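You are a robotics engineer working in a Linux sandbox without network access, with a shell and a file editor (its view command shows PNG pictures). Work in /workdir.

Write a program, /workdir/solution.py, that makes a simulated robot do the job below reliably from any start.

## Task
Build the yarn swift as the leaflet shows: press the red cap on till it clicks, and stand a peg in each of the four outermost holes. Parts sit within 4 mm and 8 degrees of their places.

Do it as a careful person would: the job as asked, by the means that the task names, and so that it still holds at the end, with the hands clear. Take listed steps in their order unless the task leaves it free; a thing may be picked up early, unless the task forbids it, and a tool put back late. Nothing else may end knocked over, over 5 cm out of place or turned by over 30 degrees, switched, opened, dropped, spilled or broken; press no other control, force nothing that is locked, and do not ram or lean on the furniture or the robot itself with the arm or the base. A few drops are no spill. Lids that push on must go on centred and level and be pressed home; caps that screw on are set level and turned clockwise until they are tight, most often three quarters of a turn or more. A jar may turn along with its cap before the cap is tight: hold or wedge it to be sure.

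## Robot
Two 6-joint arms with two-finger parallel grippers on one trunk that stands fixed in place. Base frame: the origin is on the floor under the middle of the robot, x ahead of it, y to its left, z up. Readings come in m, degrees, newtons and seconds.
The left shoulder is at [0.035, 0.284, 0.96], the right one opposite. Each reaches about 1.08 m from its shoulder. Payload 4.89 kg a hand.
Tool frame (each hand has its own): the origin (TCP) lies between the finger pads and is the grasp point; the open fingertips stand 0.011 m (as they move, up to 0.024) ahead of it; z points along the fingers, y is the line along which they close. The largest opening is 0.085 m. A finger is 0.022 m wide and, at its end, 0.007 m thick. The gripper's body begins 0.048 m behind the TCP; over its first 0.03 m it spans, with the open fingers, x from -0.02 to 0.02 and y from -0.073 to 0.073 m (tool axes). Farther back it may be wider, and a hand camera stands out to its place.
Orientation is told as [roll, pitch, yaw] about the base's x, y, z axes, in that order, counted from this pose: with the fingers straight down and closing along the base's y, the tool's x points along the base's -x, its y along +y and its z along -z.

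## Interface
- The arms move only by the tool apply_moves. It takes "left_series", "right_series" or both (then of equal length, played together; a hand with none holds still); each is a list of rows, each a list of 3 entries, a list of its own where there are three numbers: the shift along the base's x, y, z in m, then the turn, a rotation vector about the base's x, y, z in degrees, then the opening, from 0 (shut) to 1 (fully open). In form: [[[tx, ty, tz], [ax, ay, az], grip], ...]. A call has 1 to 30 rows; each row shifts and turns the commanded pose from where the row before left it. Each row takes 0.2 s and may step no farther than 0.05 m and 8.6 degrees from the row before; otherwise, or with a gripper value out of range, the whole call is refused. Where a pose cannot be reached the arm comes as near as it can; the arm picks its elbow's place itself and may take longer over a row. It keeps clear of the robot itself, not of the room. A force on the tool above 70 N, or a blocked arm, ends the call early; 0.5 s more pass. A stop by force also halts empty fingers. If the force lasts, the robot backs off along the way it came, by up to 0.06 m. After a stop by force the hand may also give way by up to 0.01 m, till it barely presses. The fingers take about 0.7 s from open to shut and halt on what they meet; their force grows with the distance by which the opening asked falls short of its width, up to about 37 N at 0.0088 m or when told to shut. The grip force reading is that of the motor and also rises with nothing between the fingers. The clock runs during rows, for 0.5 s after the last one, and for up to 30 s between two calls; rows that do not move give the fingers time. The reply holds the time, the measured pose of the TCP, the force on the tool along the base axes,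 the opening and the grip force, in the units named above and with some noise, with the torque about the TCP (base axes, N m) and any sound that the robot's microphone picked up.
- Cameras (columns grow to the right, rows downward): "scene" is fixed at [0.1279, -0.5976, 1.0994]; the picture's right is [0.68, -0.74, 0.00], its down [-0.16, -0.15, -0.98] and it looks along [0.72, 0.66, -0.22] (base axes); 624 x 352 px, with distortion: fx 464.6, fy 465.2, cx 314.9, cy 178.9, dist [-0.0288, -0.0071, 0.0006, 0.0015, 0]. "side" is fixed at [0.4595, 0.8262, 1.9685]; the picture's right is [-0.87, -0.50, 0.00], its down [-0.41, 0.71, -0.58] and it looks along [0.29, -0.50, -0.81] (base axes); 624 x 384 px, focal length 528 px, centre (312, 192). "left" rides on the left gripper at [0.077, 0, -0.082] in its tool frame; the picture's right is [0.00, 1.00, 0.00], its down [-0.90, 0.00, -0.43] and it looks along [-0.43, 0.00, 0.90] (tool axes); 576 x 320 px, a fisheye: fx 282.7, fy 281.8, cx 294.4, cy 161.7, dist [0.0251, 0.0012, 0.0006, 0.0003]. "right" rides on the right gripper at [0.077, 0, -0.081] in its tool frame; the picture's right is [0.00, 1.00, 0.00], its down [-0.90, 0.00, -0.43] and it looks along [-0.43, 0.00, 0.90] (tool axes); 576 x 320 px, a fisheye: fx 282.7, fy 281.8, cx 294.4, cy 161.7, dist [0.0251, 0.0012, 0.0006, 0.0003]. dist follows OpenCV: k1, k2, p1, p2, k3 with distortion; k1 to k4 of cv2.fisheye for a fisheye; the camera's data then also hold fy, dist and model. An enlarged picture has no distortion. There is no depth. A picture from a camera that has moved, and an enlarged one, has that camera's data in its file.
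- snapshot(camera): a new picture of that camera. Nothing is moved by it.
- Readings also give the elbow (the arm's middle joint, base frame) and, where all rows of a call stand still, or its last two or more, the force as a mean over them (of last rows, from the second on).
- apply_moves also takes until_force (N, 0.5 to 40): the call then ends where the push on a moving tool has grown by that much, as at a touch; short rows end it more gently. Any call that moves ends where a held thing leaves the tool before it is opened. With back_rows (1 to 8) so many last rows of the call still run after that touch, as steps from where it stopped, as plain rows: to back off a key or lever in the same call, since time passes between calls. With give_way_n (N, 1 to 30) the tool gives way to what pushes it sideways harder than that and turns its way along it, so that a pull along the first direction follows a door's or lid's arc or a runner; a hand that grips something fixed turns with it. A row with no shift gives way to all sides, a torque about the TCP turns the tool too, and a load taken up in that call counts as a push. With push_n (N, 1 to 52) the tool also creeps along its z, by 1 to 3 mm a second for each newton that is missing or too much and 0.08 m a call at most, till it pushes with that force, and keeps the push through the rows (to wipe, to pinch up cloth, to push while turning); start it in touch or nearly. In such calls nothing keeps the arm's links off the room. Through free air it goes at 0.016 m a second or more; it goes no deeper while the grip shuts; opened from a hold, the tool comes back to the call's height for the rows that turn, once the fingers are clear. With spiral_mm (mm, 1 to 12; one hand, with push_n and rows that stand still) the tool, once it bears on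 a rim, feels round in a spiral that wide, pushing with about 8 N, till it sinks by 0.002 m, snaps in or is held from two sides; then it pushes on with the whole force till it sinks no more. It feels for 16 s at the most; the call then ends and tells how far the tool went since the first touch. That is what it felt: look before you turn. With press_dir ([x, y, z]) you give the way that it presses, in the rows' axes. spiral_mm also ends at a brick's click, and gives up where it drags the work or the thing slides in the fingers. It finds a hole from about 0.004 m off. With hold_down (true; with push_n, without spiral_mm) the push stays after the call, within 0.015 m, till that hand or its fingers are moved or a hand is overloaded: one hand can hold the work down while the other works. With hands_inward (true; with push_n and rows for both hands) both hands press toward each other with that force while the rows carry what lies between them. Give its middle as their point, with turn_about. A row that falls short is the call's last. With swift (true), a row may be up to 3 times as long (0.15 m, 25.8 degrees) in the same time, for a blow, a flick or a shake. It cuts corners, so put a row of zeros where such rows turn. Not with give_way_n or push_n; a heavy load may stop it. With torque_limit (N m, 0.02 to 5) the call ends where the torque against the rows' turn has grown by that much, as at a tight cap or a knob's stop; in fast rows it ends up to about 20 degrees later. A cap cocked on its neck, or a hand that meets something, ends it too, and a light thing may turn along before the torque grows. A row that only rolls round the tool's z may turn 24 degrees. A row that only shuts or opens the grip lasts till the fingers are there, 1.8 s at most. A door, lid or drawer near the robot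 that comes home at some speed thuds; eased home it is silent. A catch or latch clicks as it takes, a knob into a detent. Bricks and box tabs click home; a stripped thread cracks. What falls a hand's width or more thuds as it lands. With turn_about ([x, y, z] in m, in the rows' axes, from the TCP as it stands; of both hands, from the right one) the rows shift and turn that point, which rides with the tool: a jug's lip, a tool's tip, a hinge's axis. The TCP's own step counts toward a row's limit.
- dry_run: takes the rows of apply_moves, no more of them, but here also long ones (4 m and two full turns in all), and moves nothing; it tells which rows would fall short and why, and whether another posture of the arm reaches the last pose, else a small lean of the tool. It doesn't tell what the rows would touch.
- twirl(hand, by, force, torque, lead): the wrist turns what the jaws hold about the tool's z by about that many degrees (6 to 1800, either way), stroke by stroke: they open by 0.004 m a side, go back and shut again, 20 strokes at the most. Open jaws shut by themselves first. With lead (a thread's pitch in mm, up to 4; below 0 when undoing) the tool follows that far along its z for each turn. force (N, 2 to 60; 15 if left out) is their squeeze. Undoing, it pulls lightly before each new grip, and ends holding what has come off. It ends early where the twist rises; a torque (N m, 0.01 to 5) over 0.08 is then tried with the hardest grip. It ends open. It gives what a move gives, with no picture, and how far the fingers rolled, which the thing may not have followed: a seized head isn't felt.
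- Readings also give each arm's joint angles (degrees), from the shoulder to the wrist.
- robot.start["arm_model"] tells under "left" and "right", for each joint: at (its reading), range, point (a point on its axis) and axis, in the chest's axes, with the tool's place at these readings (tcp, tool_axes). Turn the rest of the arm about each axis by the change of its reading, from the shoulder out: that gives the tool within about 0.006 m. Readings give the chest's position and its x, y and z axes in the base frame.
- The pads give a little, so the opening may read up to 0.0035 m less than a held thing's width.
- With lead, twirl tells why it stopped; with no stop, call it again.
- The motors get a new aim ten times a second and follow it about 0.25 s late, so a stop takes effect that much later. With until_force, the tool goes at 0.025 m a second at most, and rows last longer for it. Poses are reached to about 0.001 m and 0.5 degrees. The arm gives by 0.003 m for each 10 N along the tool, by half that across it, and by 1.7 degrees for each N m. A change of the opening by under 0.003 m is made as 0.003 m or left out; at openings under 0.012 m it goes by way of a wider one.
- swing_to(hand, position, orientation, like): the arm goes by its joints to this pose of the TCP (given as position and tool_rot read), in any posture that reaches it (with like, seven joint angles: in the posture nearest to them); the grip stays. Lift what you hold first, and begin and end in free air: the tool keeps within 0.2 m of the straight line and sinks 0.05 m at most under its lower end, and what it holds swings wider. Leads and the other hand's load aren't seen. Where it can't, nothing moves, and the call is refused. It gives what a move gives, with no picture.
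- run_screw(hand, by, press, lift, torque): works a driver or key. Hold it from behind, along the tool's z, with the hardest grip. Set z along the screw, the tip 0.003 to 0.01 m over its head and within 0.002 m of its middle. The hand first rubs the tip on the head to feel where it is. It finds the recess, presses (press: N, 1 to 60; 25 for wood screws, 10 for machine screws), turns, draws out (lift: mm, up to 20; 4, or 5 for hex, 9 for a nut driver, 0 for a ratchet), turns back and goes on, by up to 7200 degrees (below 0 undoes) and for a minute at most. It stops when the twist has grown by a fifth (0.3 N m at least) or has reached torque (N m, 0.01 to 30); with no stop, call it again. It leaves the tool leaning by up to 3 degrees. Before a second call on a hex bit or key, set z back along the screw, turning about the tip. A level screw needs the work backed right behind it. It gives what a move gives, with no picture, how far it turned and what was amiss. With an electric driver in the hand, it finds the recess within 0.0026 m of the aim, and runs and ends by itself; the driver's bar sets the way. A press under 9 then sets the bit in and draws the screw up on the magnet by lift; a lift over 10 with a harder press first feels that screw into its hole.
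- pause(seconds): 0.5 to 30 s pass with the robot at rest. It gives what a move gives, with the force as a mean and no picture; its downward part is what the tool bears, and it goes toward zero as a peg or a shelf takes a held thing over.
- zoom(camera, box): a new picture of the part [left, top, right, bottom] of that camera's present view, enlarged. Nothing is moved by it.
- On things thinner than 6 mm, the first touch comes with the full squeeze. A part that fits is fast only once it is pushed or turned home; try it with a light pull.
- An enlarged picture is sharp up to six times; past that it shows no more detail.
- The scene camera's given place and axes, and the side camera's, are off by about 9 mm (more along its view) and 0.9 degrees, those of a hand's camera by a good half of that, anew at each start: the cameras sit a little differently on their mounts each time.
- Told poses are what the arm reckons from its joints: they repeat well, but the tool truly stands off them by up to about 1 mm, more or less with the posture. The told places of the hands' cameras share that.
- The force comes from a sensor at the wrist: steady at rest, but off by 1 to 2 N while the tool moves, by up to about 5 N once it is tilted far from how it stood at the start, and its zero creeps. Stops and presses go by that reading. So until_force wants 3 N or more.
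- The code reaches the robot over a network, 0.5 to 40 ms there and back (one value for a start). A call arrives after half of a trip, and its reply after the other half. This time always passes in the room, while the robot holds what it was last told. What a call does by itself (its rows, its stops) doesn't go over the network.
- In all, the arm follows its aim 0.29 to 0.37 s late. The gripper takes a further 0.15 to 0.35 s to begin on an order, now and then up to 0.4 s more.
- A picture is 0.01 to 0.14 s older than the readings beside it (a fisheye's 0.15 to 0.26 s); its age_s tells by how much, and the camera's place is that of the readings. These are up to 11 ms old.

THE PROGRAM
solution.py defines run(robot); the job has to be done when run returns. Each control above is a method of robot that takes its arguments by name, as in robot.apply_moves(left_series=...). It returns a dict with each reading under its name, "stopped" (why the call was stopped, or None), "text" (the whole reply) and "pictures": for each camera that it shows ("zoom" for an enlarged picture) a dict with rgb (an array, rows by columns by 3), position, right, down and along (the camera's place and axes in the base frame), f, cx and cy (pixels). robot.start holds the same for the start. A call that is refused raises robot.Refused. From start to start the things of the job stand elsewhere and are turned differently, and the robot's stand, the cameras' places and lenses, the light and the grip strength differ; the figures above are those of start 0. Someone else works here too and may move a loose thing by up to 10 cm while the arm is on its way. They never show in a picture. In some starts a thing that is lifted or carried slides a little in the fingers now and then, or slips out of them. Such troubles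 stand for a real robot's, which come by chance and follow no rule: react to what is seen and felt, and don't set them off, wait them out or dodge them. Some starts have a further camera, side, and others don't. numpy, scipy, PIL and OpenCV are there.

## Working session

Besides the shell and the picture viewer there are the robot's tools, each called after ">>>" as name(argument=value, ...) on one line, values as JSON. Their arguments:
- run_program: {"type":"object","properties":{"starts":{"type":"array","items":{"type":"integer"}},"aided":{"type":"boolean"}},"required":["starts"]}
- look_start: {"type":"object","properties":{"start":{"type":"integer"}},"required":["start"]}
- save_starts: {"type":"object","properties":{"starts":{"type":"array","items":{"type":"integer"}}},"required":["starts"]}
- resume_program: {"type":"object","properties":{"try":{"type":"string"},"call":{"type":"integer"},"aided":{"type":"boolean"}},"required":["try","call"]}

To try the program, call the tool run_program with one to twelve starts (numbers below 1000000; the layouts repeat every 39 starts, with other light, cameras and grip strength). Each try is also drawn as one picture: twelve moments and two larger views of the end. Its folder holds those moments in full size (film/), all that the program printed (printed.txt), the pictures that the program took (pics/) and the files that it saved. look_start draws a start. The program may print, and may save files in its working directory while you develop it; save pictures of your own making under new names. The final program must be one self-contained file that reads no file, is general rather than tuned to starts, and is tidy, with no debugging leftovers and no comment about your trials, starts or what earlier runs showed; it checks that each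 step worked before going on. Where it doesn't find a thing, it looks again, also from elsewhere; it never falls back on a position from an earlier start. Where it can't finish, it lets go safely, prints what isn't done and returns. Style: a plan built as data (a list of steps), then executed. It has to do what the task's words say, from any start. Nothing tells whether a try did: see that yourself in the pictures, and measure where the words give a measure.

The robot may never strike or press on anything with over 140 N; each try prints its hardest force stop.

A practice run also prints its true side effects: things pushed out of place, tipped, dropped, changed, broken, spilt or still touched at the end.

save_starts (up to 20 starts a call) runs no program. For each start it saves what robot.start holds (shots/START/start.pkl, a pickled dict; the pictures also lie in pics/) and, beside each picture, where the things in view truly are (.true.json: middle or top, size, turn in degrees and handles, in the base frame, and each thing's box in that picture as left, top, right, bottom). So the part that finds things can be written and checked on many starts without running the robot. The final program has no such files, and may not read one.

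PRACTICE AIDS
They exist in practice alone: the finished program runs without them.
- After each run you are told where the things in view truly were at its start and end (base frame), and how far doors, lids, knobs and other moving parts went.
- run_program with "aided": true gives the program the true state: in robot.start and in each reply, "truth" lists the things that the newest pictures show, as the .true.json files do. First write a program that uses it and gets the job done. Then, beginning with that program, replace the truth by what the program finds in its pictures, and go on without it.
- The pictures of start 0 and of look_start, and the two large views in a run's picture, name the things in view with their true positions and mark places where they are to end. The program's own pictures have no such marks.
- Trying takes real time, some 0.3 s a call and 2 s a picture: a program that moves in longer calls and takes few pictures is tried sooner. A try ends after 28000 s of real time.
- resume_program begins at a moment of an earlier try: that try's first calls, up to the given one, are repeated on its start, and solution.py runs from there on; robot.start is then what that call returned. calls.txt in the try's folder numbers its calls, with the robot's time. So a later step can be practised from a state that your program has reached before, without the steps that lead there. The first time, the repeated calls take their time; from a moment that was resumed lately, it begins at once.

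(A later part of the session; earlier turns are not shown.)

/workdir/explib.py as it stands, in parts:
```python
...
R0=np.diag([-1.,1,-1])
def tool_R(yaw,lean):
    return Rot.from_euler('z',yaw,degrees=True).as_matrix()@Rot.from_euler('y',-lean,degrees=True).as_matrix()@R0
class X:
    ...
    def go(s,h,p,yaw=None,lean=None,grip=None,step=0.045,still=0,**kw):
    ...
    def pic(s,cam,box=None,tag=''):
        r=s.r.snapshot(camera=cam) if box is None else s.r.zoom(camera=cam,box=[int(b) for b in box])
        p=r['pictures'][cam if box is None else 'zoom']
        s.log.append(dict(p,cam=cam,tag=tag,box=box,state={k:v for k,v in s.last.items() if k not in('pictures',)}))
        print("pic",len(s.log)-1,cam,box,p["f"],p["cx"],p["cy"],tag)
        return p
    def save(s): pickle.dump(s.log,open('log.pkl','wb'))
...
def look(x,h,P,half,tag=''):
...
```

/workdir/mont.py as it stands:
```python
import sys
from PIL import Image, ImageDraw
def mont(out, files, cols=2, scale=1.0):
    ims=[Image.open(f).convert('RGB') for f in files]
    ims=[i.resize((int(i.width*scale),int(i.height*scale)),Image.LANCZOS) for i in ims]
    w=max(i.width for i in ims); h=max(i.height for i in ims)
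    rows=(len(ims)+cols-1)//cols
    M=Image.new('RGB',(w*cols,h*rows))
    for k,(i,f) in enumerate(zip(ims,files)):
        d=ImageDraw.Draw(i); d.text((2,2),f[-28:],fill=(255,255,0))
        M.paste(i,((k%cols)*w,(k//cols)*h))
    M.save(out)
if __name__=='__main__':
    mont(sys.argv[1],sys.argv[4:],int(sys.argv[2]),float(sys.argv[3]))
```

```bash
cd /workdir; d=$(ls -d runs/* | tail -1); echo $d; grep -v "^left_\|^chest\|_elbow\|joint angles:" $d/printed.txt | cut -c1-220 ; python3 mont.py tmp/a.png 5 0.68 $(ls $d/pics/*.png | grep -v 000_)
```

```text
runs/005_start0
left go [0.8   0.413 0.87 ] 0 0 err mm [-0.8  0.5 -0.3] deg [0. 0. 0.] None [] t 3.1 F [-0.1, 0.3, 1.1] w 0.0852 [-9.9, 40.3, 0.0, 75.8, 116.0, 90.0, -9.9] 2.4
pic 0 left [np.float64(223.378638558545), np.float64(56.094160163073894), np.float64(363.378638558545), np.float64(196.0941601630739)] 1089.8 293.9 438.0 armend
pic 1 left [np.float64(109.32585154482794), np.float64(57.97232522341258), np.float64(249.32585154482794), np.float64(197.97232522341258)] 904.7 722.9 426.8 footend
left go [0.9   0.413 0.86 ] 0 0 err mm [-0.2 -1.   0.1] deg [0. 0. 0.] None [] t 5.0 F [-0.5, -0.5, 0.5] w 0.0852 [-8.6, 55.5, 0.0, 49.1, 104.5, 90.0, -8.7] 1.1
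pic 2 left [np.float64(245.7093259745945), np.float64(109.3626261114145), np.float64(345.7093259745945), np.float64(209.3626261114145)] 1591.7 284.3 303.5 armmid
pic 3 left [np.float64(114.84709530018154), np.float64(64.54224329283561), np.float64(234.84709530018154), np.float64(184.54224329283562)] 1050.7 803.9 458.4 footmid
pic 4 left [np.float64(331.48377500919065), np.float64(99.41834586862001), np.float64(451.48377500919065), np.float64(219.41834586862)] 1167.8 -152.0 300.8 arm2mid
left go [0.86 0.2  0.93] -20 20 err mm [0.6 1.  0.1] deg [-0.09  0.03  0.07] None [] t 6.9 F [-0.2, 0.2, -0.7] w 0.0852 [4.4, 41.4, 0.0, 71.8, 132.4, 84.7, -14.6] 1.2
left go [0.85  0.095 0.89 ] 0 20 err mm [ 0.2 -0.1  0. ] deg [ 0.   0.1 -0.1] None [] t 8.8 F [0.1, 0.5, -0.2] w 0.0852 [14.8, 47.9, 0.0, 66.3, 133.5, 95.0, 13.8] 1.3
pic 5 left [np.float64(249.36812415113945), np.float64(169.0869259608091), np.float64(339.36812415113945), np.float64(259.08692596080914)] 1716.7 290.1 -44.7 sptip
pic 6 left [np.float64(214.4557008702169), np.float64(46.78673909329527), np.float64(374.4557008702169), np.float64(206.78673909329527)] 939.0 289.2 420.3 spfoot
pic 7 left None 282.7 294.4 161.7 
rel [0, 0, 0] 1 0 [0.  0.  0.3] [ 0.2 -0.1  0.3] [0.0, -19.9, -0.1] [14.8, 47.9, 0.0, 66.3, 133.5, 95.0, 13.8] [0.2, 0.3, -0.2] 9.7
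rel [0, 0, 0] 1 5 [ 0.   0.  -0.1] [ 0.2 -0.1  0.2] [0.0, -19.9, -0.1] [14.8, 47.9, 0.0, 66.3, 133.5, 95.0, 13.8] [0.1, 0.2, -0.2] 11.5
rel [0.3, 0, 0] 1 0 [0. 0. 0.] [ 0.2 -0.1  0.2] [0.0, -19.9, -0.1] [14.8, 47.9, 0.0, 66.3, 133.5, 95.0, 13.8] [-0.2, 0.4, -0.4] 12.4
rel [0.3, 0, 0] 1 0 [0. 0. 0.] [ 0.2 -0.1  0.2] [0.0, -19.9, -0.1] [14.8, 47.9, 0.0, 66.3, 133.5, 95.0, 13.8] [-0.2, 0.5, -0.4] 13.2
rel [0.3, 0, 0] 1 0 [ 1.1  0.  -0.1] [ 1.3 -0.1  0.1] [0.0, -19.9, -0.1] [14.7, 48.0, 0.0, 66.0, 133.4, 95.0, 13.8] [-0.3, -0.3, -0.6] 14.1
rel [0.3, 0, 0] 1 0 [-0.1 -0.1  0.2] [ 1.2 -0.2  0.3] [0.0, -19.9, -0.1] [14.8, 48.0, 0.0, 66.1, 133.4, 95.0, 13.8] [-0.3, -0.4, -0.7] 15.0
rel [0, 0.3, 0] 1 0 [ 0.   0.  -0.1] [ 1.2 -0.2  0.2] [0.0, -19.9, -0.1] [14.8, 48.0, 0.0, 66.1, 133.4, 95.0, 13.8] [-0.2, -0.4, -0.2] 15.8
rel [0, 0.3, 0] 1 0 [0.7 0.7 0. ] [1.9 0.5 0.2] [0.0, -19.9, -0.1] [14.7, 48.0, 0.0, 66.0, 133.3, 94.9, 13.7] [-0.2, -1.0, -0.8] 16.7
rel [0, 0.3, 0] 1 0 [-0.3  0.1 -0.1] [1.6 0.6 0.1] [0.0, -19.9, -0.1] [14.7, 48.0, 0.0, 66.0, 133.4, 94.9, 13.7] [-0.1, -1.0, -0.6] 17.7
rel [0, 0.3, 0] 1 0 [-0.4  0.6  0.1] [1.2 1.2 0.2] [0.0, -19.9, -0.1] [14.6, 47.9, 0.0, 66.2, 133.5, 94.9, 13.7] [0.2, -1.0, -0.8] 18.6
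rel [-0.5, -0.5, 0] 1 2 [0. 0. 0.] [1.2 1.2 0.2] [0.0, -19.9, -0.1] [14.6, 47.9, 0.0, 66.2, 133.5, 94.9, 13.7] [0.0, -0.8, -0.9] 19.8
rel [-0.5, -0.5, 0] 1 2 [-0.8 -0.6 -0.1] [0.4 0.6 0.1] [0.0, -19.9, -0.1] [14.7, 47.9, 0.0, 66.3, 133.5, 95.0, 13.7] [0.4, -1.0, -0.2] 21.1
rel [-0.5, -0.5, 0] 1 2 [-0.8 -1.   0.2] [-0.4 -0.4  0.3] [0.0, -19.9, -0.1] [14.8, 47.8, 0.0, 66.4, 133.5, 95.0, 13.8] [0.3, -0.8, -0.4] 22.4
rel [1, 0, 0] 1 2 [1.6 0.2 0. ] [ 1.2 -0.2  0.3] [0.0, -19.9, -0.1] [14.8, 48.0, 0.0, 66.1, 133.4, 95.0, 13.8] [0.4, -0.8, -0.1] 23.6
rel [1, 0, 0] 1 2 [ 1.2 -0.1  0.1] [ 2.4 -0.3  0.4] [0.0, -19.9, -0.1] [14.7, 48.2, 0.0, 65.7, 133.2, 95.0, 13.8] [0.7, -0.8, -0.3] 24.9
rel [1, 0, 0] 1 2 [0.  0.  0.1] [ 2.4 -0.3  0.5] [0.0, -19.9, -0.1] [14.7, 48.2, 0.0, 65.7, 133.2, 95.0, 13.8] [0.6, -0.3, -0.1] 26.1
rel [0, -2, 0] 1 2 [ 0.4 -1.9 -0.2] [ 2.8 -2.2  0.3] [0.0, -19.9, -0.1] [14.9, 48.3, 0.0, 65.4, 133.0, 95.0, 13.9] [-0.4, -0.5, -0.4] 27.4
rel [0, -2, 0] 1 2 [ 0.1 -1.8  0. ] [ 2.9 -4.   0.3] [0.0, -19.9, -0.1] [15.0, 48.4, 0.0, 65.3, 133.0, 95.0, 14.0] [0.1, -0.4, -0.4] 28.6
rel [0, 0, 10] 2 0 [-0.1  0.1 10.1] [ 2.8 -3.9 10.4] [0.0, -19.9, -0.1] [15.0, 47.8, 0.0, 64.8, 131.9, 95.0, 14.0] [-0.1, -0.3, -0.9] 29.7
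rel [0, 0, 0] 1 0 [0.1 0.  0. ] [ 2.9 -3.9 10.4] [0.0, -19.9, -0.1] [15.0, 47.8, 0.0, 64.8, 131.9, 95.0, 14.0] [0.2, -0.7, -0.9] 30.5
rel [0, 0, -10] 2 0 [  0.1  -0.2 -10. ] [ 3.  -4.1  0.4] [0.0, -19.9, -0.1] [15.0, 48.4, 0.0, 65.2, 132.9, 95.0, 14.0] [0.1, -0.4, 0.1] 31.6
rel [0, 0, 0] 1 0 [0.  0.  0.2] [ 3.  -4.1  0.6] [0.0, -19.9, -0.1] [15.0, 48.4, 0.0, 65.2, 132.9, 95.0, 14.0] [0.1, -0.2, 0.2] 32.4
rel [0, 0, 10] 2 2 [-0.1  0.2  9.4] [ 2.9 -3.9 10. ] [0.0, -19.9, -0.1] [15.0, 47.8, 0.0, 64.8, 131.9, 95.0, 14.0] [-0.4, -0.5, -0.4] 33.9
rel [0, 0, -10] 5 2 [  0.1  -0.2 -10. ] [ 3.  -4.1  0. ] [0.0, -19.9, -0.1] [15.0, 48.4, 0.0, 65.2, 133.0, 95.0, 14.0] [-0.1, -0.2, 0.1] 36.0
rel [0, 0, 10] 2 2 [ 0.3 -0.1 10. ] [ 3.3 -4.2 10. ] [0.0, -19.9, -0.1] [15.0, 47.9, 0.0, 64.7, 131.9, 95.0, 14.0] [0.4, -0.4, -1.0] 37.4
rel [0, 0, -10] 5 0 [-0.1 -0.1 -9.7] [ 3.2 -4.3  0.3] [0.0, -19.9, -0.1] [15.0, 48.5, 0.0, 65.1, 132.9, 95.0, 14.0] [0.0, 0.0, -0.2] 39.1
rel [0, 0, -2] 2 0 [ 0.  -0.1 -2.1] [ 3.2 -4.4 -1.8] [0.0, -19.9, -0.1] [15.0, 48.6, 0.0, 65.2, 133.1, 95.0, 14.0] [0.0, -0.6, 0.3] 40.1
rel [0, 0, -2] 2 0 [ 0.2  0.  -2. ] [ 3.4 -4.4 -3.8] [0.0, -19.9, -0.1] [15.0, 48.7, 0.0, 65.3, 133.3, 95.0, 14.0] [0.1, -0.9, 0.0] 41.2
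rel [0, 0, -2] 2 0 [ 0.  0. -2.] [ 3.4 -4.4 -5.8] [0.0, -19.9, -0.1] [15.0, 48.8, 0.0, 65.4, 133.5, 95.0, 14.0] [0.3, -0.9, 0.0] 42.2
rel [0, 0, -2] 2 0 [-0.2  0.1 -1.8] [ 3.2 -4.3 -7.6] [0.0, -19.9, -0.1] [15.0, 49.0, 0.0, 65.5, 133.7, 95.0, 14.0] [-0.1, -1.0, 0.1] 43.3
rel [0, 0, -2] 2 0 [ 0.  0. -2.] [ 3.2 -4.3 -9.6] [0.0, -19.9, -0.1] [15.0, 49.1, 0.0, 65.6, 134.0, 95.0, 14.0] [0.0, -0.6, 0.1] 44.3
left go [0.72 0.25 0.95] 0 0 err mm [-0.3  0.8  0.2] deg [ 0.1 -0.5 -0.1] None [] t 46.0 F [0.1, 0.5, 0.5] w 0.0852 [3.1, 28.2, 0.0, 83.2, 111.9, 90.1, 3.0] 2.1
right go [ 0.72  -0.158  0.95 ] 0 0 err mm [ 0.2  0.3 -0.4] deg [-0.1  0.1  0. ] None [] t 47.6 F [0.1, 0.4, 0.2] w 0.0852 [10.8, 32.3, 0.0, 76.6, 108.9, 90.0, 10.8] 1.6
right go [ 0.7   -0.158  0.81 ] 0 15 err mm [-0.3 -0.4 -0.3] deg [ 0.29 -0.   -0.02] None [] t 49.7 F [0.7, 1.1, -0.2] w 0.0852 [12.1, 36.4, 0.0, 100.1, 151.2, 92.8, 11.7] 1.8
pic 8 right [np.float64(246.0738447248841), np.float64(127.90414415349261), np.float64(346.0738447248841), np.float64(227.9041441534926)] 1585.8 278.3 198.2 collar
right go [ 0.8   -0.158  0.9  ] 0 20 err mm [ 0.3 -0.2  0.1] deg [-0.38 -0.    0.06] None [] t 51.6 F [0.2, 1.5, -0.7] w 0.0852 [10.9, 38.3, 0.0, 82.2, 140.1, 94.1, 10.1] 1.4
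right go [ 0.85 -0.13  0.89] 0 25 err mm [0.1 0.  0.3] deg [0.09 0.1  0.04] None [] t 53.2 F [0.4, 1.4, -0.4] w 0.0852 [12.5, 45.1, 0.0, 74.1, 143.6, 95.1, 11.4] 1.4
pic 9 right [np.float64(205.48197737576794), np.float64(53.36165829394142), np.float64(385.48197737576794), np.float64(233.36165829394142)] 834.5 285.8 351.2 peg
pic 10 right [np.float64(250.6440222534565), np.float64(144.83408879572738), np.float64(340.6440222534565), np.float64(234.83408879572738)] 1756.4 283.9 111.6 peghead
pic 11 right [np.float64(324.1533352042135), np.float64(83.5697978936762), np.float64(414.1533352042135), np.float64(173.5697978936762)] 1623.7 -170.7 499.6 cap
pic 12 right [np.float64(89.30715169373934), np.float64(106.07057279116131), np.float64(179.30715169373934), np.float64(196.0705727911613)] 1267.7 1121.8 347.3 hub
right go [ 0.875 -0.13   0.88 ] 0 25 err mm [0.  0.  0.4] deg [-0.  -0.3 -0.1] None [] t 54.8 F [0.0, 1.9, -0.3] w 0.042 [12.1, 48.7, 0.0, 69.1, 142.6, 95.2, 11.1] 1.2
right go [ 0.875 -0.13   0.832] 0 25 err mm [ 0.7 -0.2  2.8] deg [ 0.27  0.1  -0.07] stopped in row 5 (right hand): the force on the tool changed by as much as was asked; the commanded pose now lies on the row's line, as
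right go [ 0.875 -0.13   0.832] 0 25 err mm [-1.   0.1  0. ] deg [-0.45 -0.   -0.11] None [] t 59.2 F [0.5, 1.7, -0.6] w 0.0208 [12.3, 52.2, 0.0, 70.3, 146.9, 95.6, 11.0] 1.9
time: 59.2
right_position: [0.874, -0.1299, 0.832]
right_tool_rot: [-0.5, -25.0, 0.1]
right_contact_force: [0.5, 1.7, -0.6]
right_mean force: [0.54, 1.73, -0.54]
right_wrist_torque: [-0.23, -0.01, -0.09]
right_grip_width: 0.0208
right_grip_force: 35.5
right joints allow a turn about the tool's z of: [160.0, -180.0]
pic 13 right None 282.7 294.4 161.7 
right go [ 0.875 -0.13   0.9  ] 0 25 err mm [-0.2  0.2 -0.1] deg [ 0.27 -0.1   0.43] None [] t 61.8 F [0.7, 1.7, -1.3] w 0.0208 [12.0, 47.4, 0.0, 68.4, 140.4, 94.6, 10.6] 2.7
time: 61.8
right_position: [0.8748, -0.1298, 0.8999]
right_tool_rot: [0.3, -25.1, 0.3]
right_contact_force: [0.7, 1.7, -1.3]
right_mean force: [0.56, 1.7, -1.08]
right_wrist_torque: [-0.22, 0.0, -0.11]
right_grip_width: 0.0208
right_grip_force: 35.1
right joints allow a turn about the tool's z of: [160.0, -180.0]
pic 14 right None 282.7 294.4 161.7 
pic 15 right [np.float64(195.13920543011227), np.float64(69.7131179694887), np.float64(395.13920543011227), np.float64(269.71311796948874)] 745.7 285.9 265.0 heldpeg
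pic 16 right [np.float64(249.8589232677084), np.float64(80.57040808971702), np.float64(339.8589232677084), np.float64(170.57040808971703)] 1747.0 290.6 524.3 heldtip
pic 17 right [np.float64(249.45607189530818), np.float64(19.82786526090767), np.float64(339.4560718953082), np.float64(109.82786526090767)] 1572.2 290.3 872.9 rackhole
pic 18 scene [340, 140, 440, 240] 1626.5 48.8 136.3 
pic 19 scene [300, 40, 460, 200] 1013.0 169.4 304.1 
right go [ 0.875 -0.13   0.832] 0 25 err mm [-0.1  0.6 -0.7] deg [ 0.   0.3 -0.2] None [] t 65.4 F [0.8, 1.9, -0.3] w 0.0208 [12.2, 52.4, 0.0, 69.9, 146.5, 95.2, 11.2] 3.7
time: 65.4
right_position: [0.8749, -0.1294, 0.8313]
right_tool_rot: [0.0, -24.7, -0.2]
right_contact_force: [0.8, 1.9, -0.3]
right_wrist_torque: [-0.26, 0.02, -0.12]
right_grip_width: 0.0208
right_grip_force: 35.6
right joints allow a turn about the tool's z of: [160.0, -180.0]
right go [ 0.8749 -0.1294  0.8313] 0 25 err mm [-0.2 -0.1 -0.2] deg [-0.09 -0.2  -0.24] None [] t 66.8 F [0.7, 1.5, -0.2] w 0.0424 [12.2, 52.3, 0.0, 70.4, 147.4, 95.3, 11.2] 1.7
right go [ 0.875 -0.13   0.93 ] 0 25 err mm [ 0.3 -0.6  0.5] deg [-0.09 -0.2   0.26] None [] t 68.5 F [0.4, 1.8, -1.0] w 0.0424 [12.1, 45.6, 0.0, 66.8, 137.1, 95.0, 10.6] 2.3
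right go [ 0.875 -0.13   0.93 ] 170 -25 err mm [ 0.4 -0.6  0.6] deg [-0.3  -0.15 -0.03] None [] t 74.6 F [0.9, 1.4, -0.9] w 0.0852 [13.4, 46.6, 0.0, 64.6, 134.5, 100.0, -158.6] 5.2
pic 20 right None 282.7 294.4 161.7 
pic 21 right [np.float64(180.85681965088378), np.float64(128.3812805995476), np.float64(270.8568196508838), np.float64(218.3812805995476)] 1667.8 720.3 215.5 cap
pic 22 right [np.float64(387.53185696954836), np.float64(69.94810055889694), np.float64(477.53185696954836), np.float64(159.94810055889695)] 1322.3 -448.0 555.1 hub
pic 23 right [np.float64(321.8580531224353), np.float64(154.75166068509594), np.float64(411.8580531224353), np.float64(244.75166068509594)] 1627.9 -153.7 53.3 peg
pic 24 scene [300, 20, 500, 220] 808.8 162.8 278.5 
```

View /workdir/tmp/a.png

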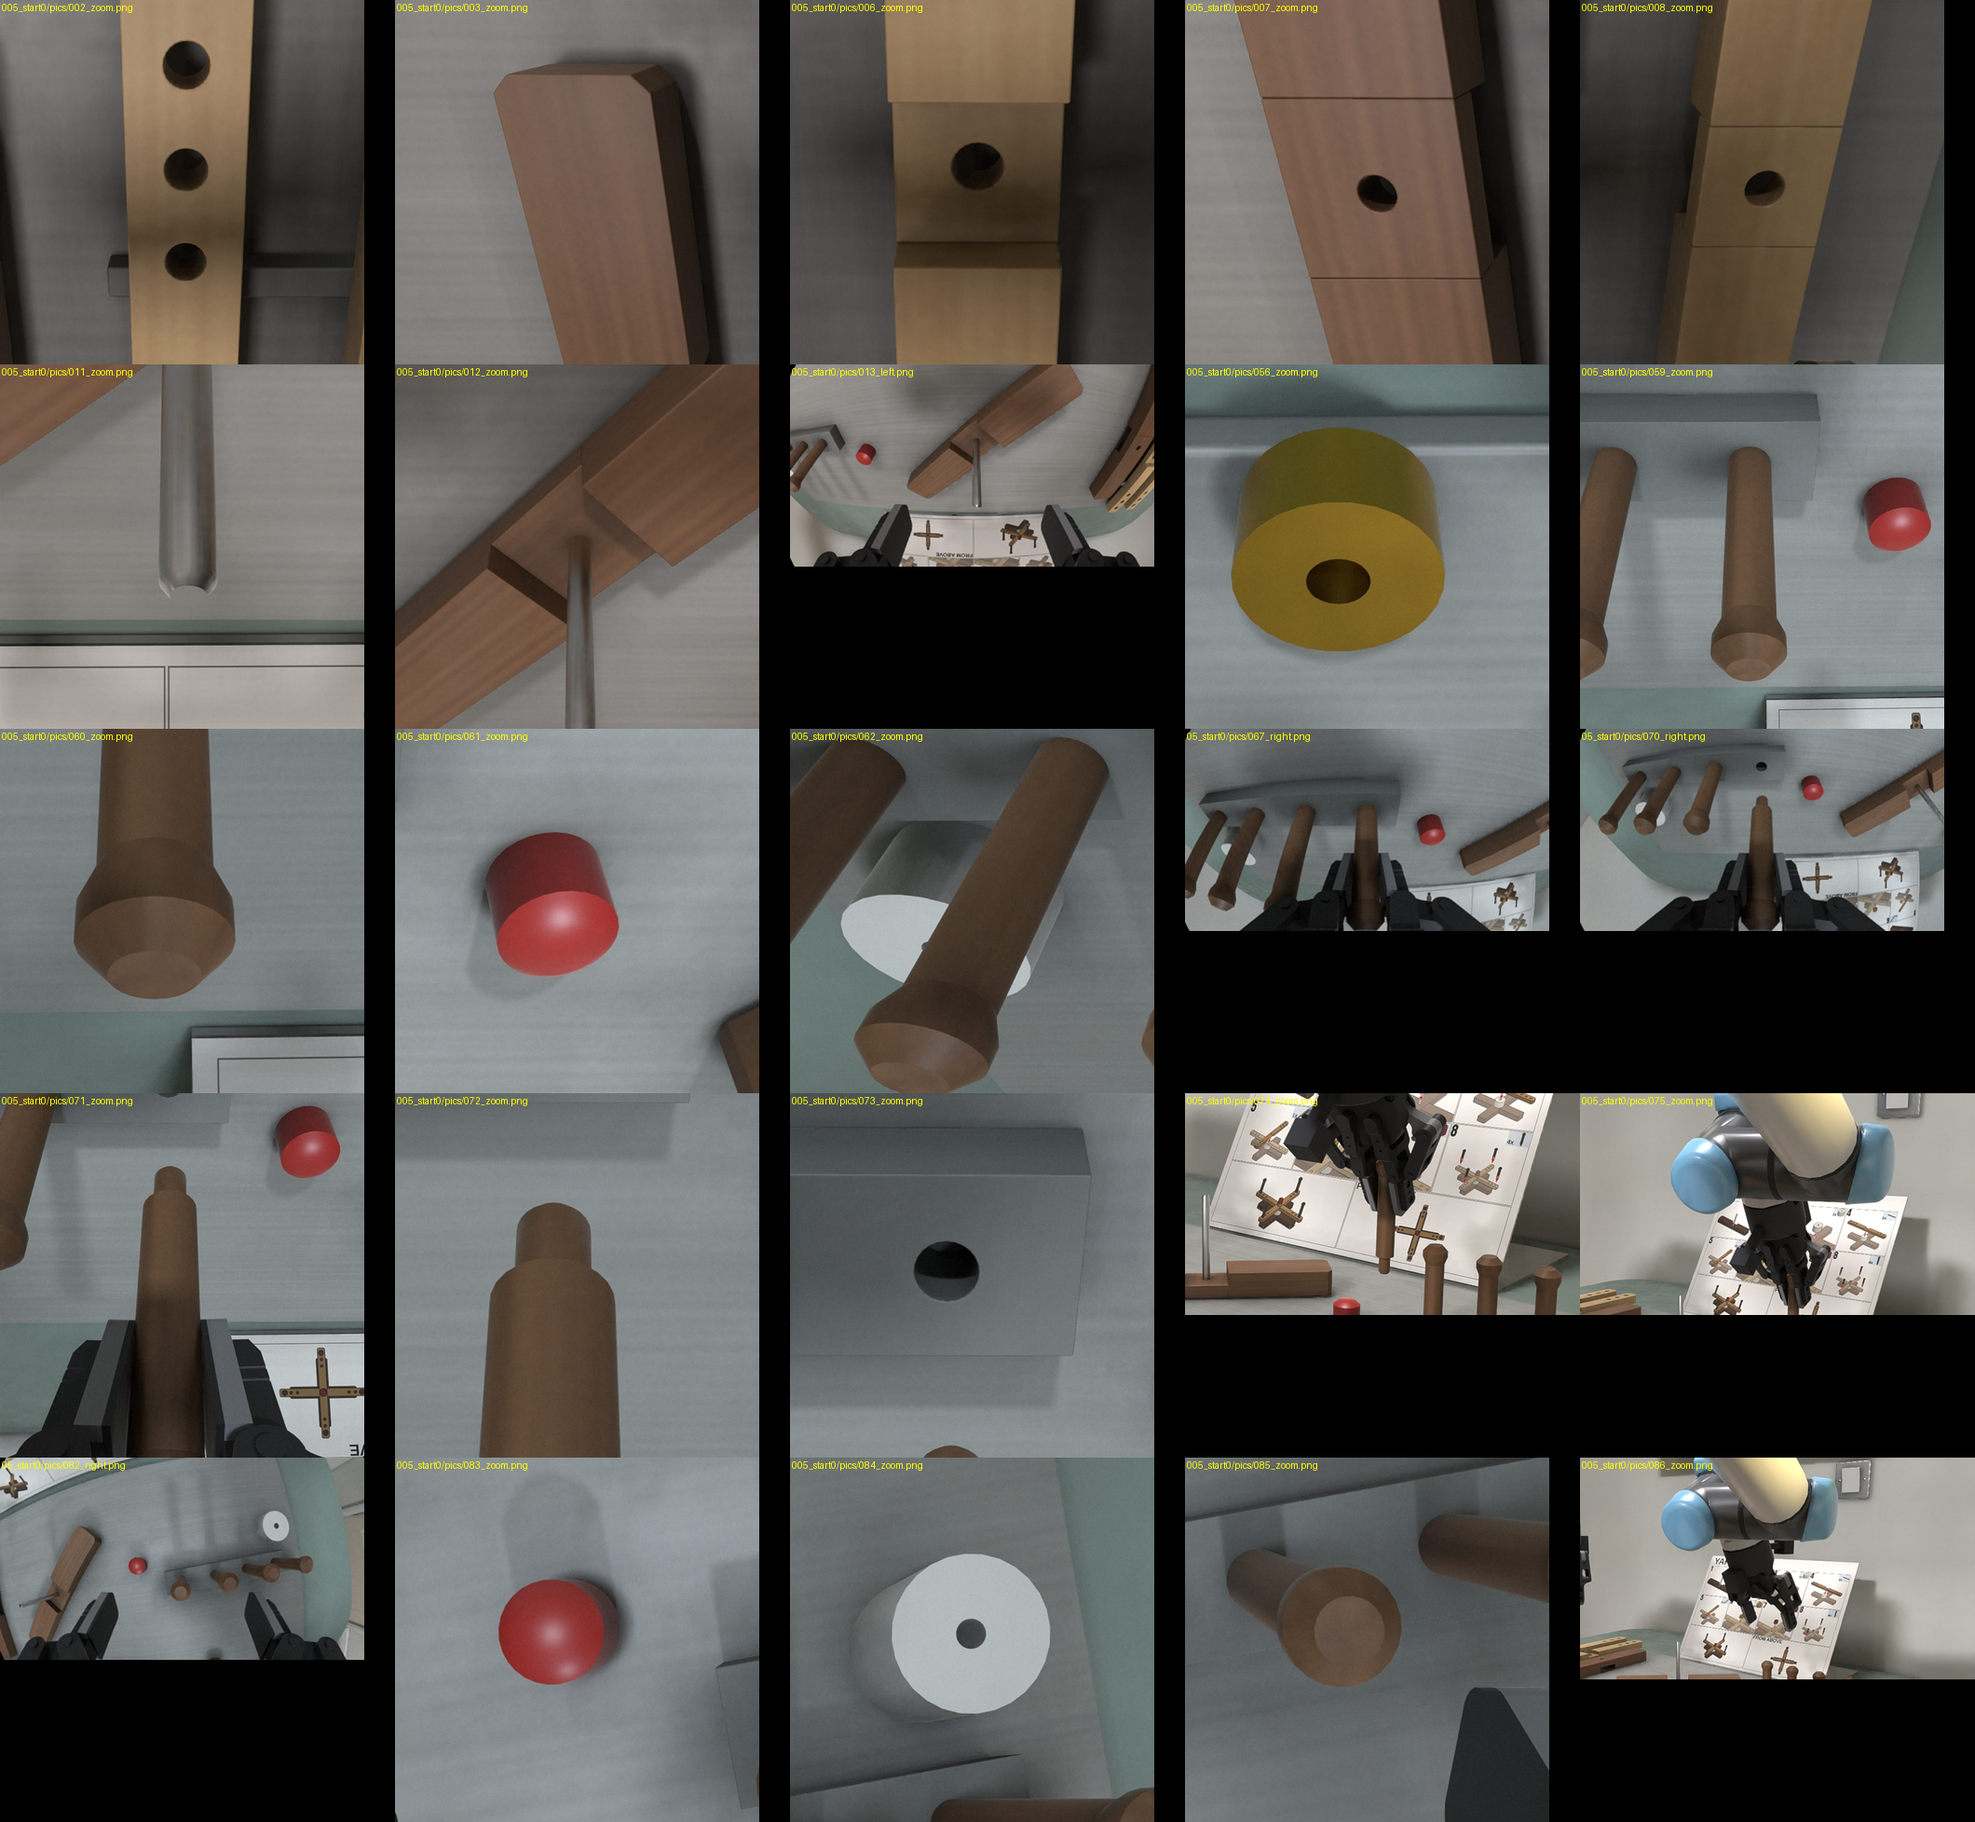

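```bash
cd /workdir; grep -a "stopped in" runs/005_start0/printed.txt | cut -c1-900; sed -i 's/print("pic",len(s.log)-1,cam,box,p\["f"\],p\["cx"\],p\["cy"\],tag)/pass/' explib.py
cat explib.py - > solution.py <<'E'
def run(robot):
    x=X(robot); A=np.array
    from scipy.spatial.transform import Rotation
    cam=robot.start['pictures']['scene']
    def sc(P,half,tag):
        d=A(P)-cam['position']; u=cam['cx']+cam['f']*(d@cam['right'])/(d@cam['along']); v=cam['cy']+cam['f']*(d@cam['down'])/(d@cam['along'])
        x.pic('scene',[u-half*1.7,v-half,u+half*1.7,v+half],tag)
    x.go('left',A([0.6,0.45,1.05]),0,0)
    P=A([0.62,-0.15,0.93])
    x.go('right',P,-48,0,still=2); sc(P+[0,0,0.07],75,'side')
    x.go('right',P,42,0,still=2); sc(P+[0,0,0.07],75,'front open')
    x.go('right',P,42,0,grip=0.3,still=4); sc(P+[0,0,0.07],75,'front .3')
    x.go('right',P,42,0,grip=1,still=4)
    S=A([0.885,0.095,0.77])
    def view(h,yaw,lean,dist,half,tgt=S,tag='cal'):
        R=tool_R(yaw,lean); along=R@A([-0.43,0,0.903]); down=R@A([-0.903,0,-0.43])
        ray=along*np.cos(0.12)-down*np.sin(0.12)
        p=tgt-ray*dist-R@A([0.077,0,-0.082])
        x.go(h,p,yaw,lean,still=2); look(x,h,tgt,half,tag)
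    x.go('right',A([0.7,-0.15,1.0]),0,10)
    for yaw,lean in [(-10,30),(35,35),(80,25),(35,10)]: view('right',yaw,lean,0.30,115)
    for yaw,lean in [(-30,20),(30,30),(30,0)]:
        view('right',yaw,lean,0.24,65,A([0.875,-0.13,0.81]),'peg'); look(x,'right',[0.909,-0.067,0.76],45,'cap')
    for yaw,lean in [(-30,10),(40,10),(0,-15)]: view('right',yaw,lean,0.17,45,A([0.711,-0.158,0.757]),'collar')
    x.go('right',A([0.8,-0.25,1.0]),0,0)
    for yaw,lean in [(-50,0),(60,0),(100,0)]: view('right',yaw,lean,0.25,45,A([0.932,-0.288,0.764]),'hub')
    x.go('right',A([0.6,-0.45,1.05]),0,0)
    for yaw,lean in [(30,30),(-25,35),(-80,25),(-25,5)]: view('left',yaw,lean,0.30,115)
    view('left',-45,25,0.2,45,A([0.885,0.095,0.835]),'sptip')
    for yaw,lean in [(-45,10),(45,10)]:
        view('left',yaw,lean,0.25,115,A([0.83,0.413,0.777]),'arm')
    x.go('left',A([0.8,0.2,0.95]),-45,0,grip=0)
    x.go('left',A([0.885-0.07+0.035,0.095+0.07+0.035,0.85]),-45,0)
    x.go('left',A([0.885-0.07+0.035,0.095+0.07+0.035,0.782]),-45,0,step=0.01,until_force=5)
    x.go('left',A([0.885-0.07+0.015,0.095+0.07+0.015,0.782]),-45,0,step=0.005,until_force=8)
    print(x.last['text']); print(x.last.keys())
    x.go('left',A([0.885-0.07+0.035,0.095+0.07+0.035,0.782]),-45,0)
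    x.go('left',A([0.885-0.07+0.035,0.095+0.07+0.035,0.9]),-45,0)
    x.save()
E
```

```text
right go [ 0.875 -0.13   0.832] 0 25 err mm [ 0.7 -0.2  2.8] deg [ 0.27  0.1  -0.07] stopped in row 5 (right hand): the force on the tool changed by as much as was asked; the commanded pose now lies on the row's line, as far along as the tool got [] t 57.5 F [0.4, 1.7, 0.4] w 0.0424 [12.0, 52.1, 0.0, 70.1, 146.6, 94.9, 11.1] 2.4
```

>>> run_program(starts=[0])

```text
start 0: the program ran to its end; ended at 84 s after 60 calls; force stops 0; side effects: none; picture: runs/006_start0/film.png
truly, at the start (base frame, m): cross foot middle [0.875, 0.335, 0.763], turned 0.0 degrees; swift hub middle [0.932, -0.288, 0.764], turned 162.0 degrees; brass collar middle [0.711, -0.158, 0.757], turned -136.0 degrees; swift arm middle [0.9, 0.413, 0.768], turned 0.0 degrees; swift arm middle [0.9, 0.477, 0.768], turned 0.0 degrees; yarn peg middle [0.875, -0.13, 0.803], turned -90.0 degrees; yarn peg middle [0.875, -0.18, 0.803], turned -90.0 degrees; yarn peg middle [0.875, -0.23, 0.803], turned -90.0 degrees; yarn peg middle [0.875, -0.28, 0.803], turned -90.0 degrees; spindle cap middle [0.909, -0.067, 0.76], turned 50.0 degrees
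truly, at the end (base frame, m): cross foot middle [0.875, 0.335, 0.763], turned 0.0 degrees; swift hub middle [0.932, -0.288, 0.764], turned 162.0 degrees; brass collar middle [0.711, -0.158, 0.757], turned -136.0 degrees; swift arm middle [0.9, 0.413, 0.768], turned 0.0 degrees; swift arm middle [0.9, 0.477, 0.768], turned 0.0 degrees; yarn peg middle [0.875, -0.13, 0.803], turned -90.0 degrees; yarn peg middle [0.875, -0.18, 0.803], turned -90.0 degrees; yarn peg middle [0.875, -0.23, 0.803], turned -90.0 degrees; yarn peg middle [0.875, -0.28, 0.803], turned -90.0 degrees; spindle cap middle [0.909, -0.067, 0.76], turned 50.0 degrees; spindle foot middle [0.88, 0.09, 0.802], turned -42.0 degrees; yarn swift project board middle [0.89, 0.095, 0.753], turned -90.0 degrees; yarn swift leaflet middle [1.199, 0.09, 0.873], turned -89.0 degrees
.1 -0.1 -1. ] deg [-0.07 -0.07  0.  ] None [] t 68.8 F [0.7, 0.7, 0.2] w 0.0852 [-14.2, 35.3, 0.0, 77.1, 117.6, 81.3, -58.8] 2.4
left go [0.8091 0.3921 0.9292] 45 10 err mm [-0.2 -0.2  0.3] deg [ 0.21 -0.07  0.12] None [] t 72.3 F [0.0, 0.0, -0.5] w 0.0852 [-6.0, 35.7, 0.0, 77.0, 120.5, 96.4, 38.6] 2.9
left go [0.8  0.2  0.95] -45 0 err mm [ 0.5 -0.6  0. ] deg [ 0.21  0.21 -0.1 ] None [] t 75.6 F [0.6, 0.6, 0.3] w 0.0 [6.7, 41.2, 0.0, 61.7, 102.6, 90.2, -38.4] 3.3
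left go [0.85 0.2  0.85] -45 0 err mm [-0.4  0.   0.8] deg [-0.14  0.   -0.  ] None [] t 76.9 F [0.2, 0.2, 1.2] w 0.0 [6.1, 52.5, 0.0, 56.2, 108.6, 89.8, -38.9] 1.4
left go [0.85  0.2   0.782] -45 0 err mm [0.5 0.  0. ] deg [-0.14  0.   -0.  ] None [] t 80.2 F [0.5, 0.1, -0.2] w 0.0 [6.1, 56.8, 0.0, 58.8, 115.6, 89.9, -38.9] 3.7
left go [0.83  0.18  0.782] -45 0 err mm [0.6 0.5 0.6] deg [0.21 0.21 0.1 ] None [] t 82.1 F [1.0, 1.4, 0.4] w 0.0 [7.8, 55.0, 0.0, 62.1, 116.9, 90.2, -37.2] 2.9
time: 82.1
left_position: [0.8306, 0.1805, 0.7826]
left_tool_rot: [0.0, 0.3, -44.9]
left_contact_force: [1.0, 1.4, 0.4]
left_wrist_torque: [-0.12, 0.07, 0.0]
left_grip_width: 0.0
left_grip_force: 29.7
left_joint angles: [7.8, 55.0, 0.0, 62.1, 116.9, 90.2, -37.2]
left_elbow: [0.404, 0.366, 1.204]
right_position: [0.6002, -0.45, 1.0509]
right_tool_rot: [0.0, -0.4, 0.1]
right_contact_force: [-0.1, 0.2, -0.5]
right_wrist_torque: [-0.05, 0.0, 0.01]
right_grip_width: 0.0852
right_grip_force: 0.1
right_joint angles: [-17.6, 5.6, 0.0, 97.8, 103.7, 89.9, -17.7]
right_elbow: [0.1023, -0.4259, 1.383]
left joints allow a turn about the tool's z of: [130.0, -210.0]
chest position: [-0.0, 0.0001, 0.96]
chest axes: [[1.0, 0.0, 0.0], [0.0, 1.0, 0.0], [0.0, 0.0, 1.0]]
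dict_keys(['stopped', 'text', 'time', 'left_position', 'left_tool_rot', 'left_contact_force', 'left_wrist_torque', 'left_grip_width', 'left_grip_force', 'left_joint angles', 'left_elbow', 'right_position', 'right_tool_rot', 'right_contact_force', 'right_wrist_torque', 'right_grip_width', 'right_grip_force', 'right_joint angles', 'right_elbow', "left joints allow a turn about the tool's z of", 'chest position', 'chest axes', 'pictures'])
left go [0.85  0.2   0.782] -45 0 err mm [-0.4  0.2 -0.6] deg [-0.14  0.   -0.  ] None [] t 83.0 F [0.1, 0.5, 0.1] w 0.0 [6.1, 56.7, 0.0, 59.0, 115.8, 89.9, -38.8] 1.1
left go [0.85 0.2  0.9 ] -45 0 err mm [ 0.  -0.4 -0.1] deg [ 0.14 -0.14  0.1 ] None [] t 84.2 F [-0.7, 0.4, -0.4] w 0.0 [6.2, 50.3, 0.0, 52.9, 103.4, 90.2, -38.7] 1.6
```

```bash
cd /workdir; d=$(ls -d runs/* | tail -1); echo $d; grep " go " $d/printed.txt | cut -c1-150 | grep -v "None" ; fs=($(ls $d/pics/*.png | grep -v 000_)); python3 mont.py tmp/a.png 7 0.45 ${fs[@]:3}
python3 - <<E
import pickle,numpy as np,cv2
from explib import *
L=pickle.load(open('$d/log.pkl','rb'))
out=[]
for p in L[:3]:
    st=p['state']; t=np.array(st['right_position']); R=Rot.from_euler('xyz',st['right_tool_rot'],degrees=True).as_matrix()@R0
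    # resample on the tool's plane facing the camera, 4 px per mm
    ax=0 if p['tag']=='side' else 1
    a,b=np.meshgrid(np.arange(-130,130,0.4),np.arange(-190,50,0.4))
    W=t+a[...,None]*1e-3*R[:,ax]+b[...,None]*1e-3*R[:,2]-p['position']
    u=p['cx']+p['f']*(W@p['right'])/(W@p['along']); v=p['cy']+p['f']*(W@p['down'])/(W@p['along'])
    im=cv2.remap(p['rgb'],u.astype('f4'),v.astype('f4'),cv2.INTER_CUBIC)
    im=(255*(im/255.)**0.55).astype('u1')
    for g in range(-120,130,20):
        cv2.line(im,(int((g+130)/.4),0),(int((g+130)/.4),599),(0,255,0) if g else (255,0,0),1); cv2.putText(im,str(g),(int((g+130)/.4)+2,595),0,0.35,(255,0,0))
    for g in range(-180,50,20):
        cv2.line(im,(0,int((g+190)/.4)),(649,int((g+190)/.4)),(0,255,0) if g else (255,0,0),1); cv2.putText(im,str(g),(2,int((g+190)/.4)-2),0,0.35,(255,0,0))
    out.append(im)
cv2.imwrite('tmp/b.png',np.hstack(out)[...,::-1])
E
```

```text
runs/006_start0
```

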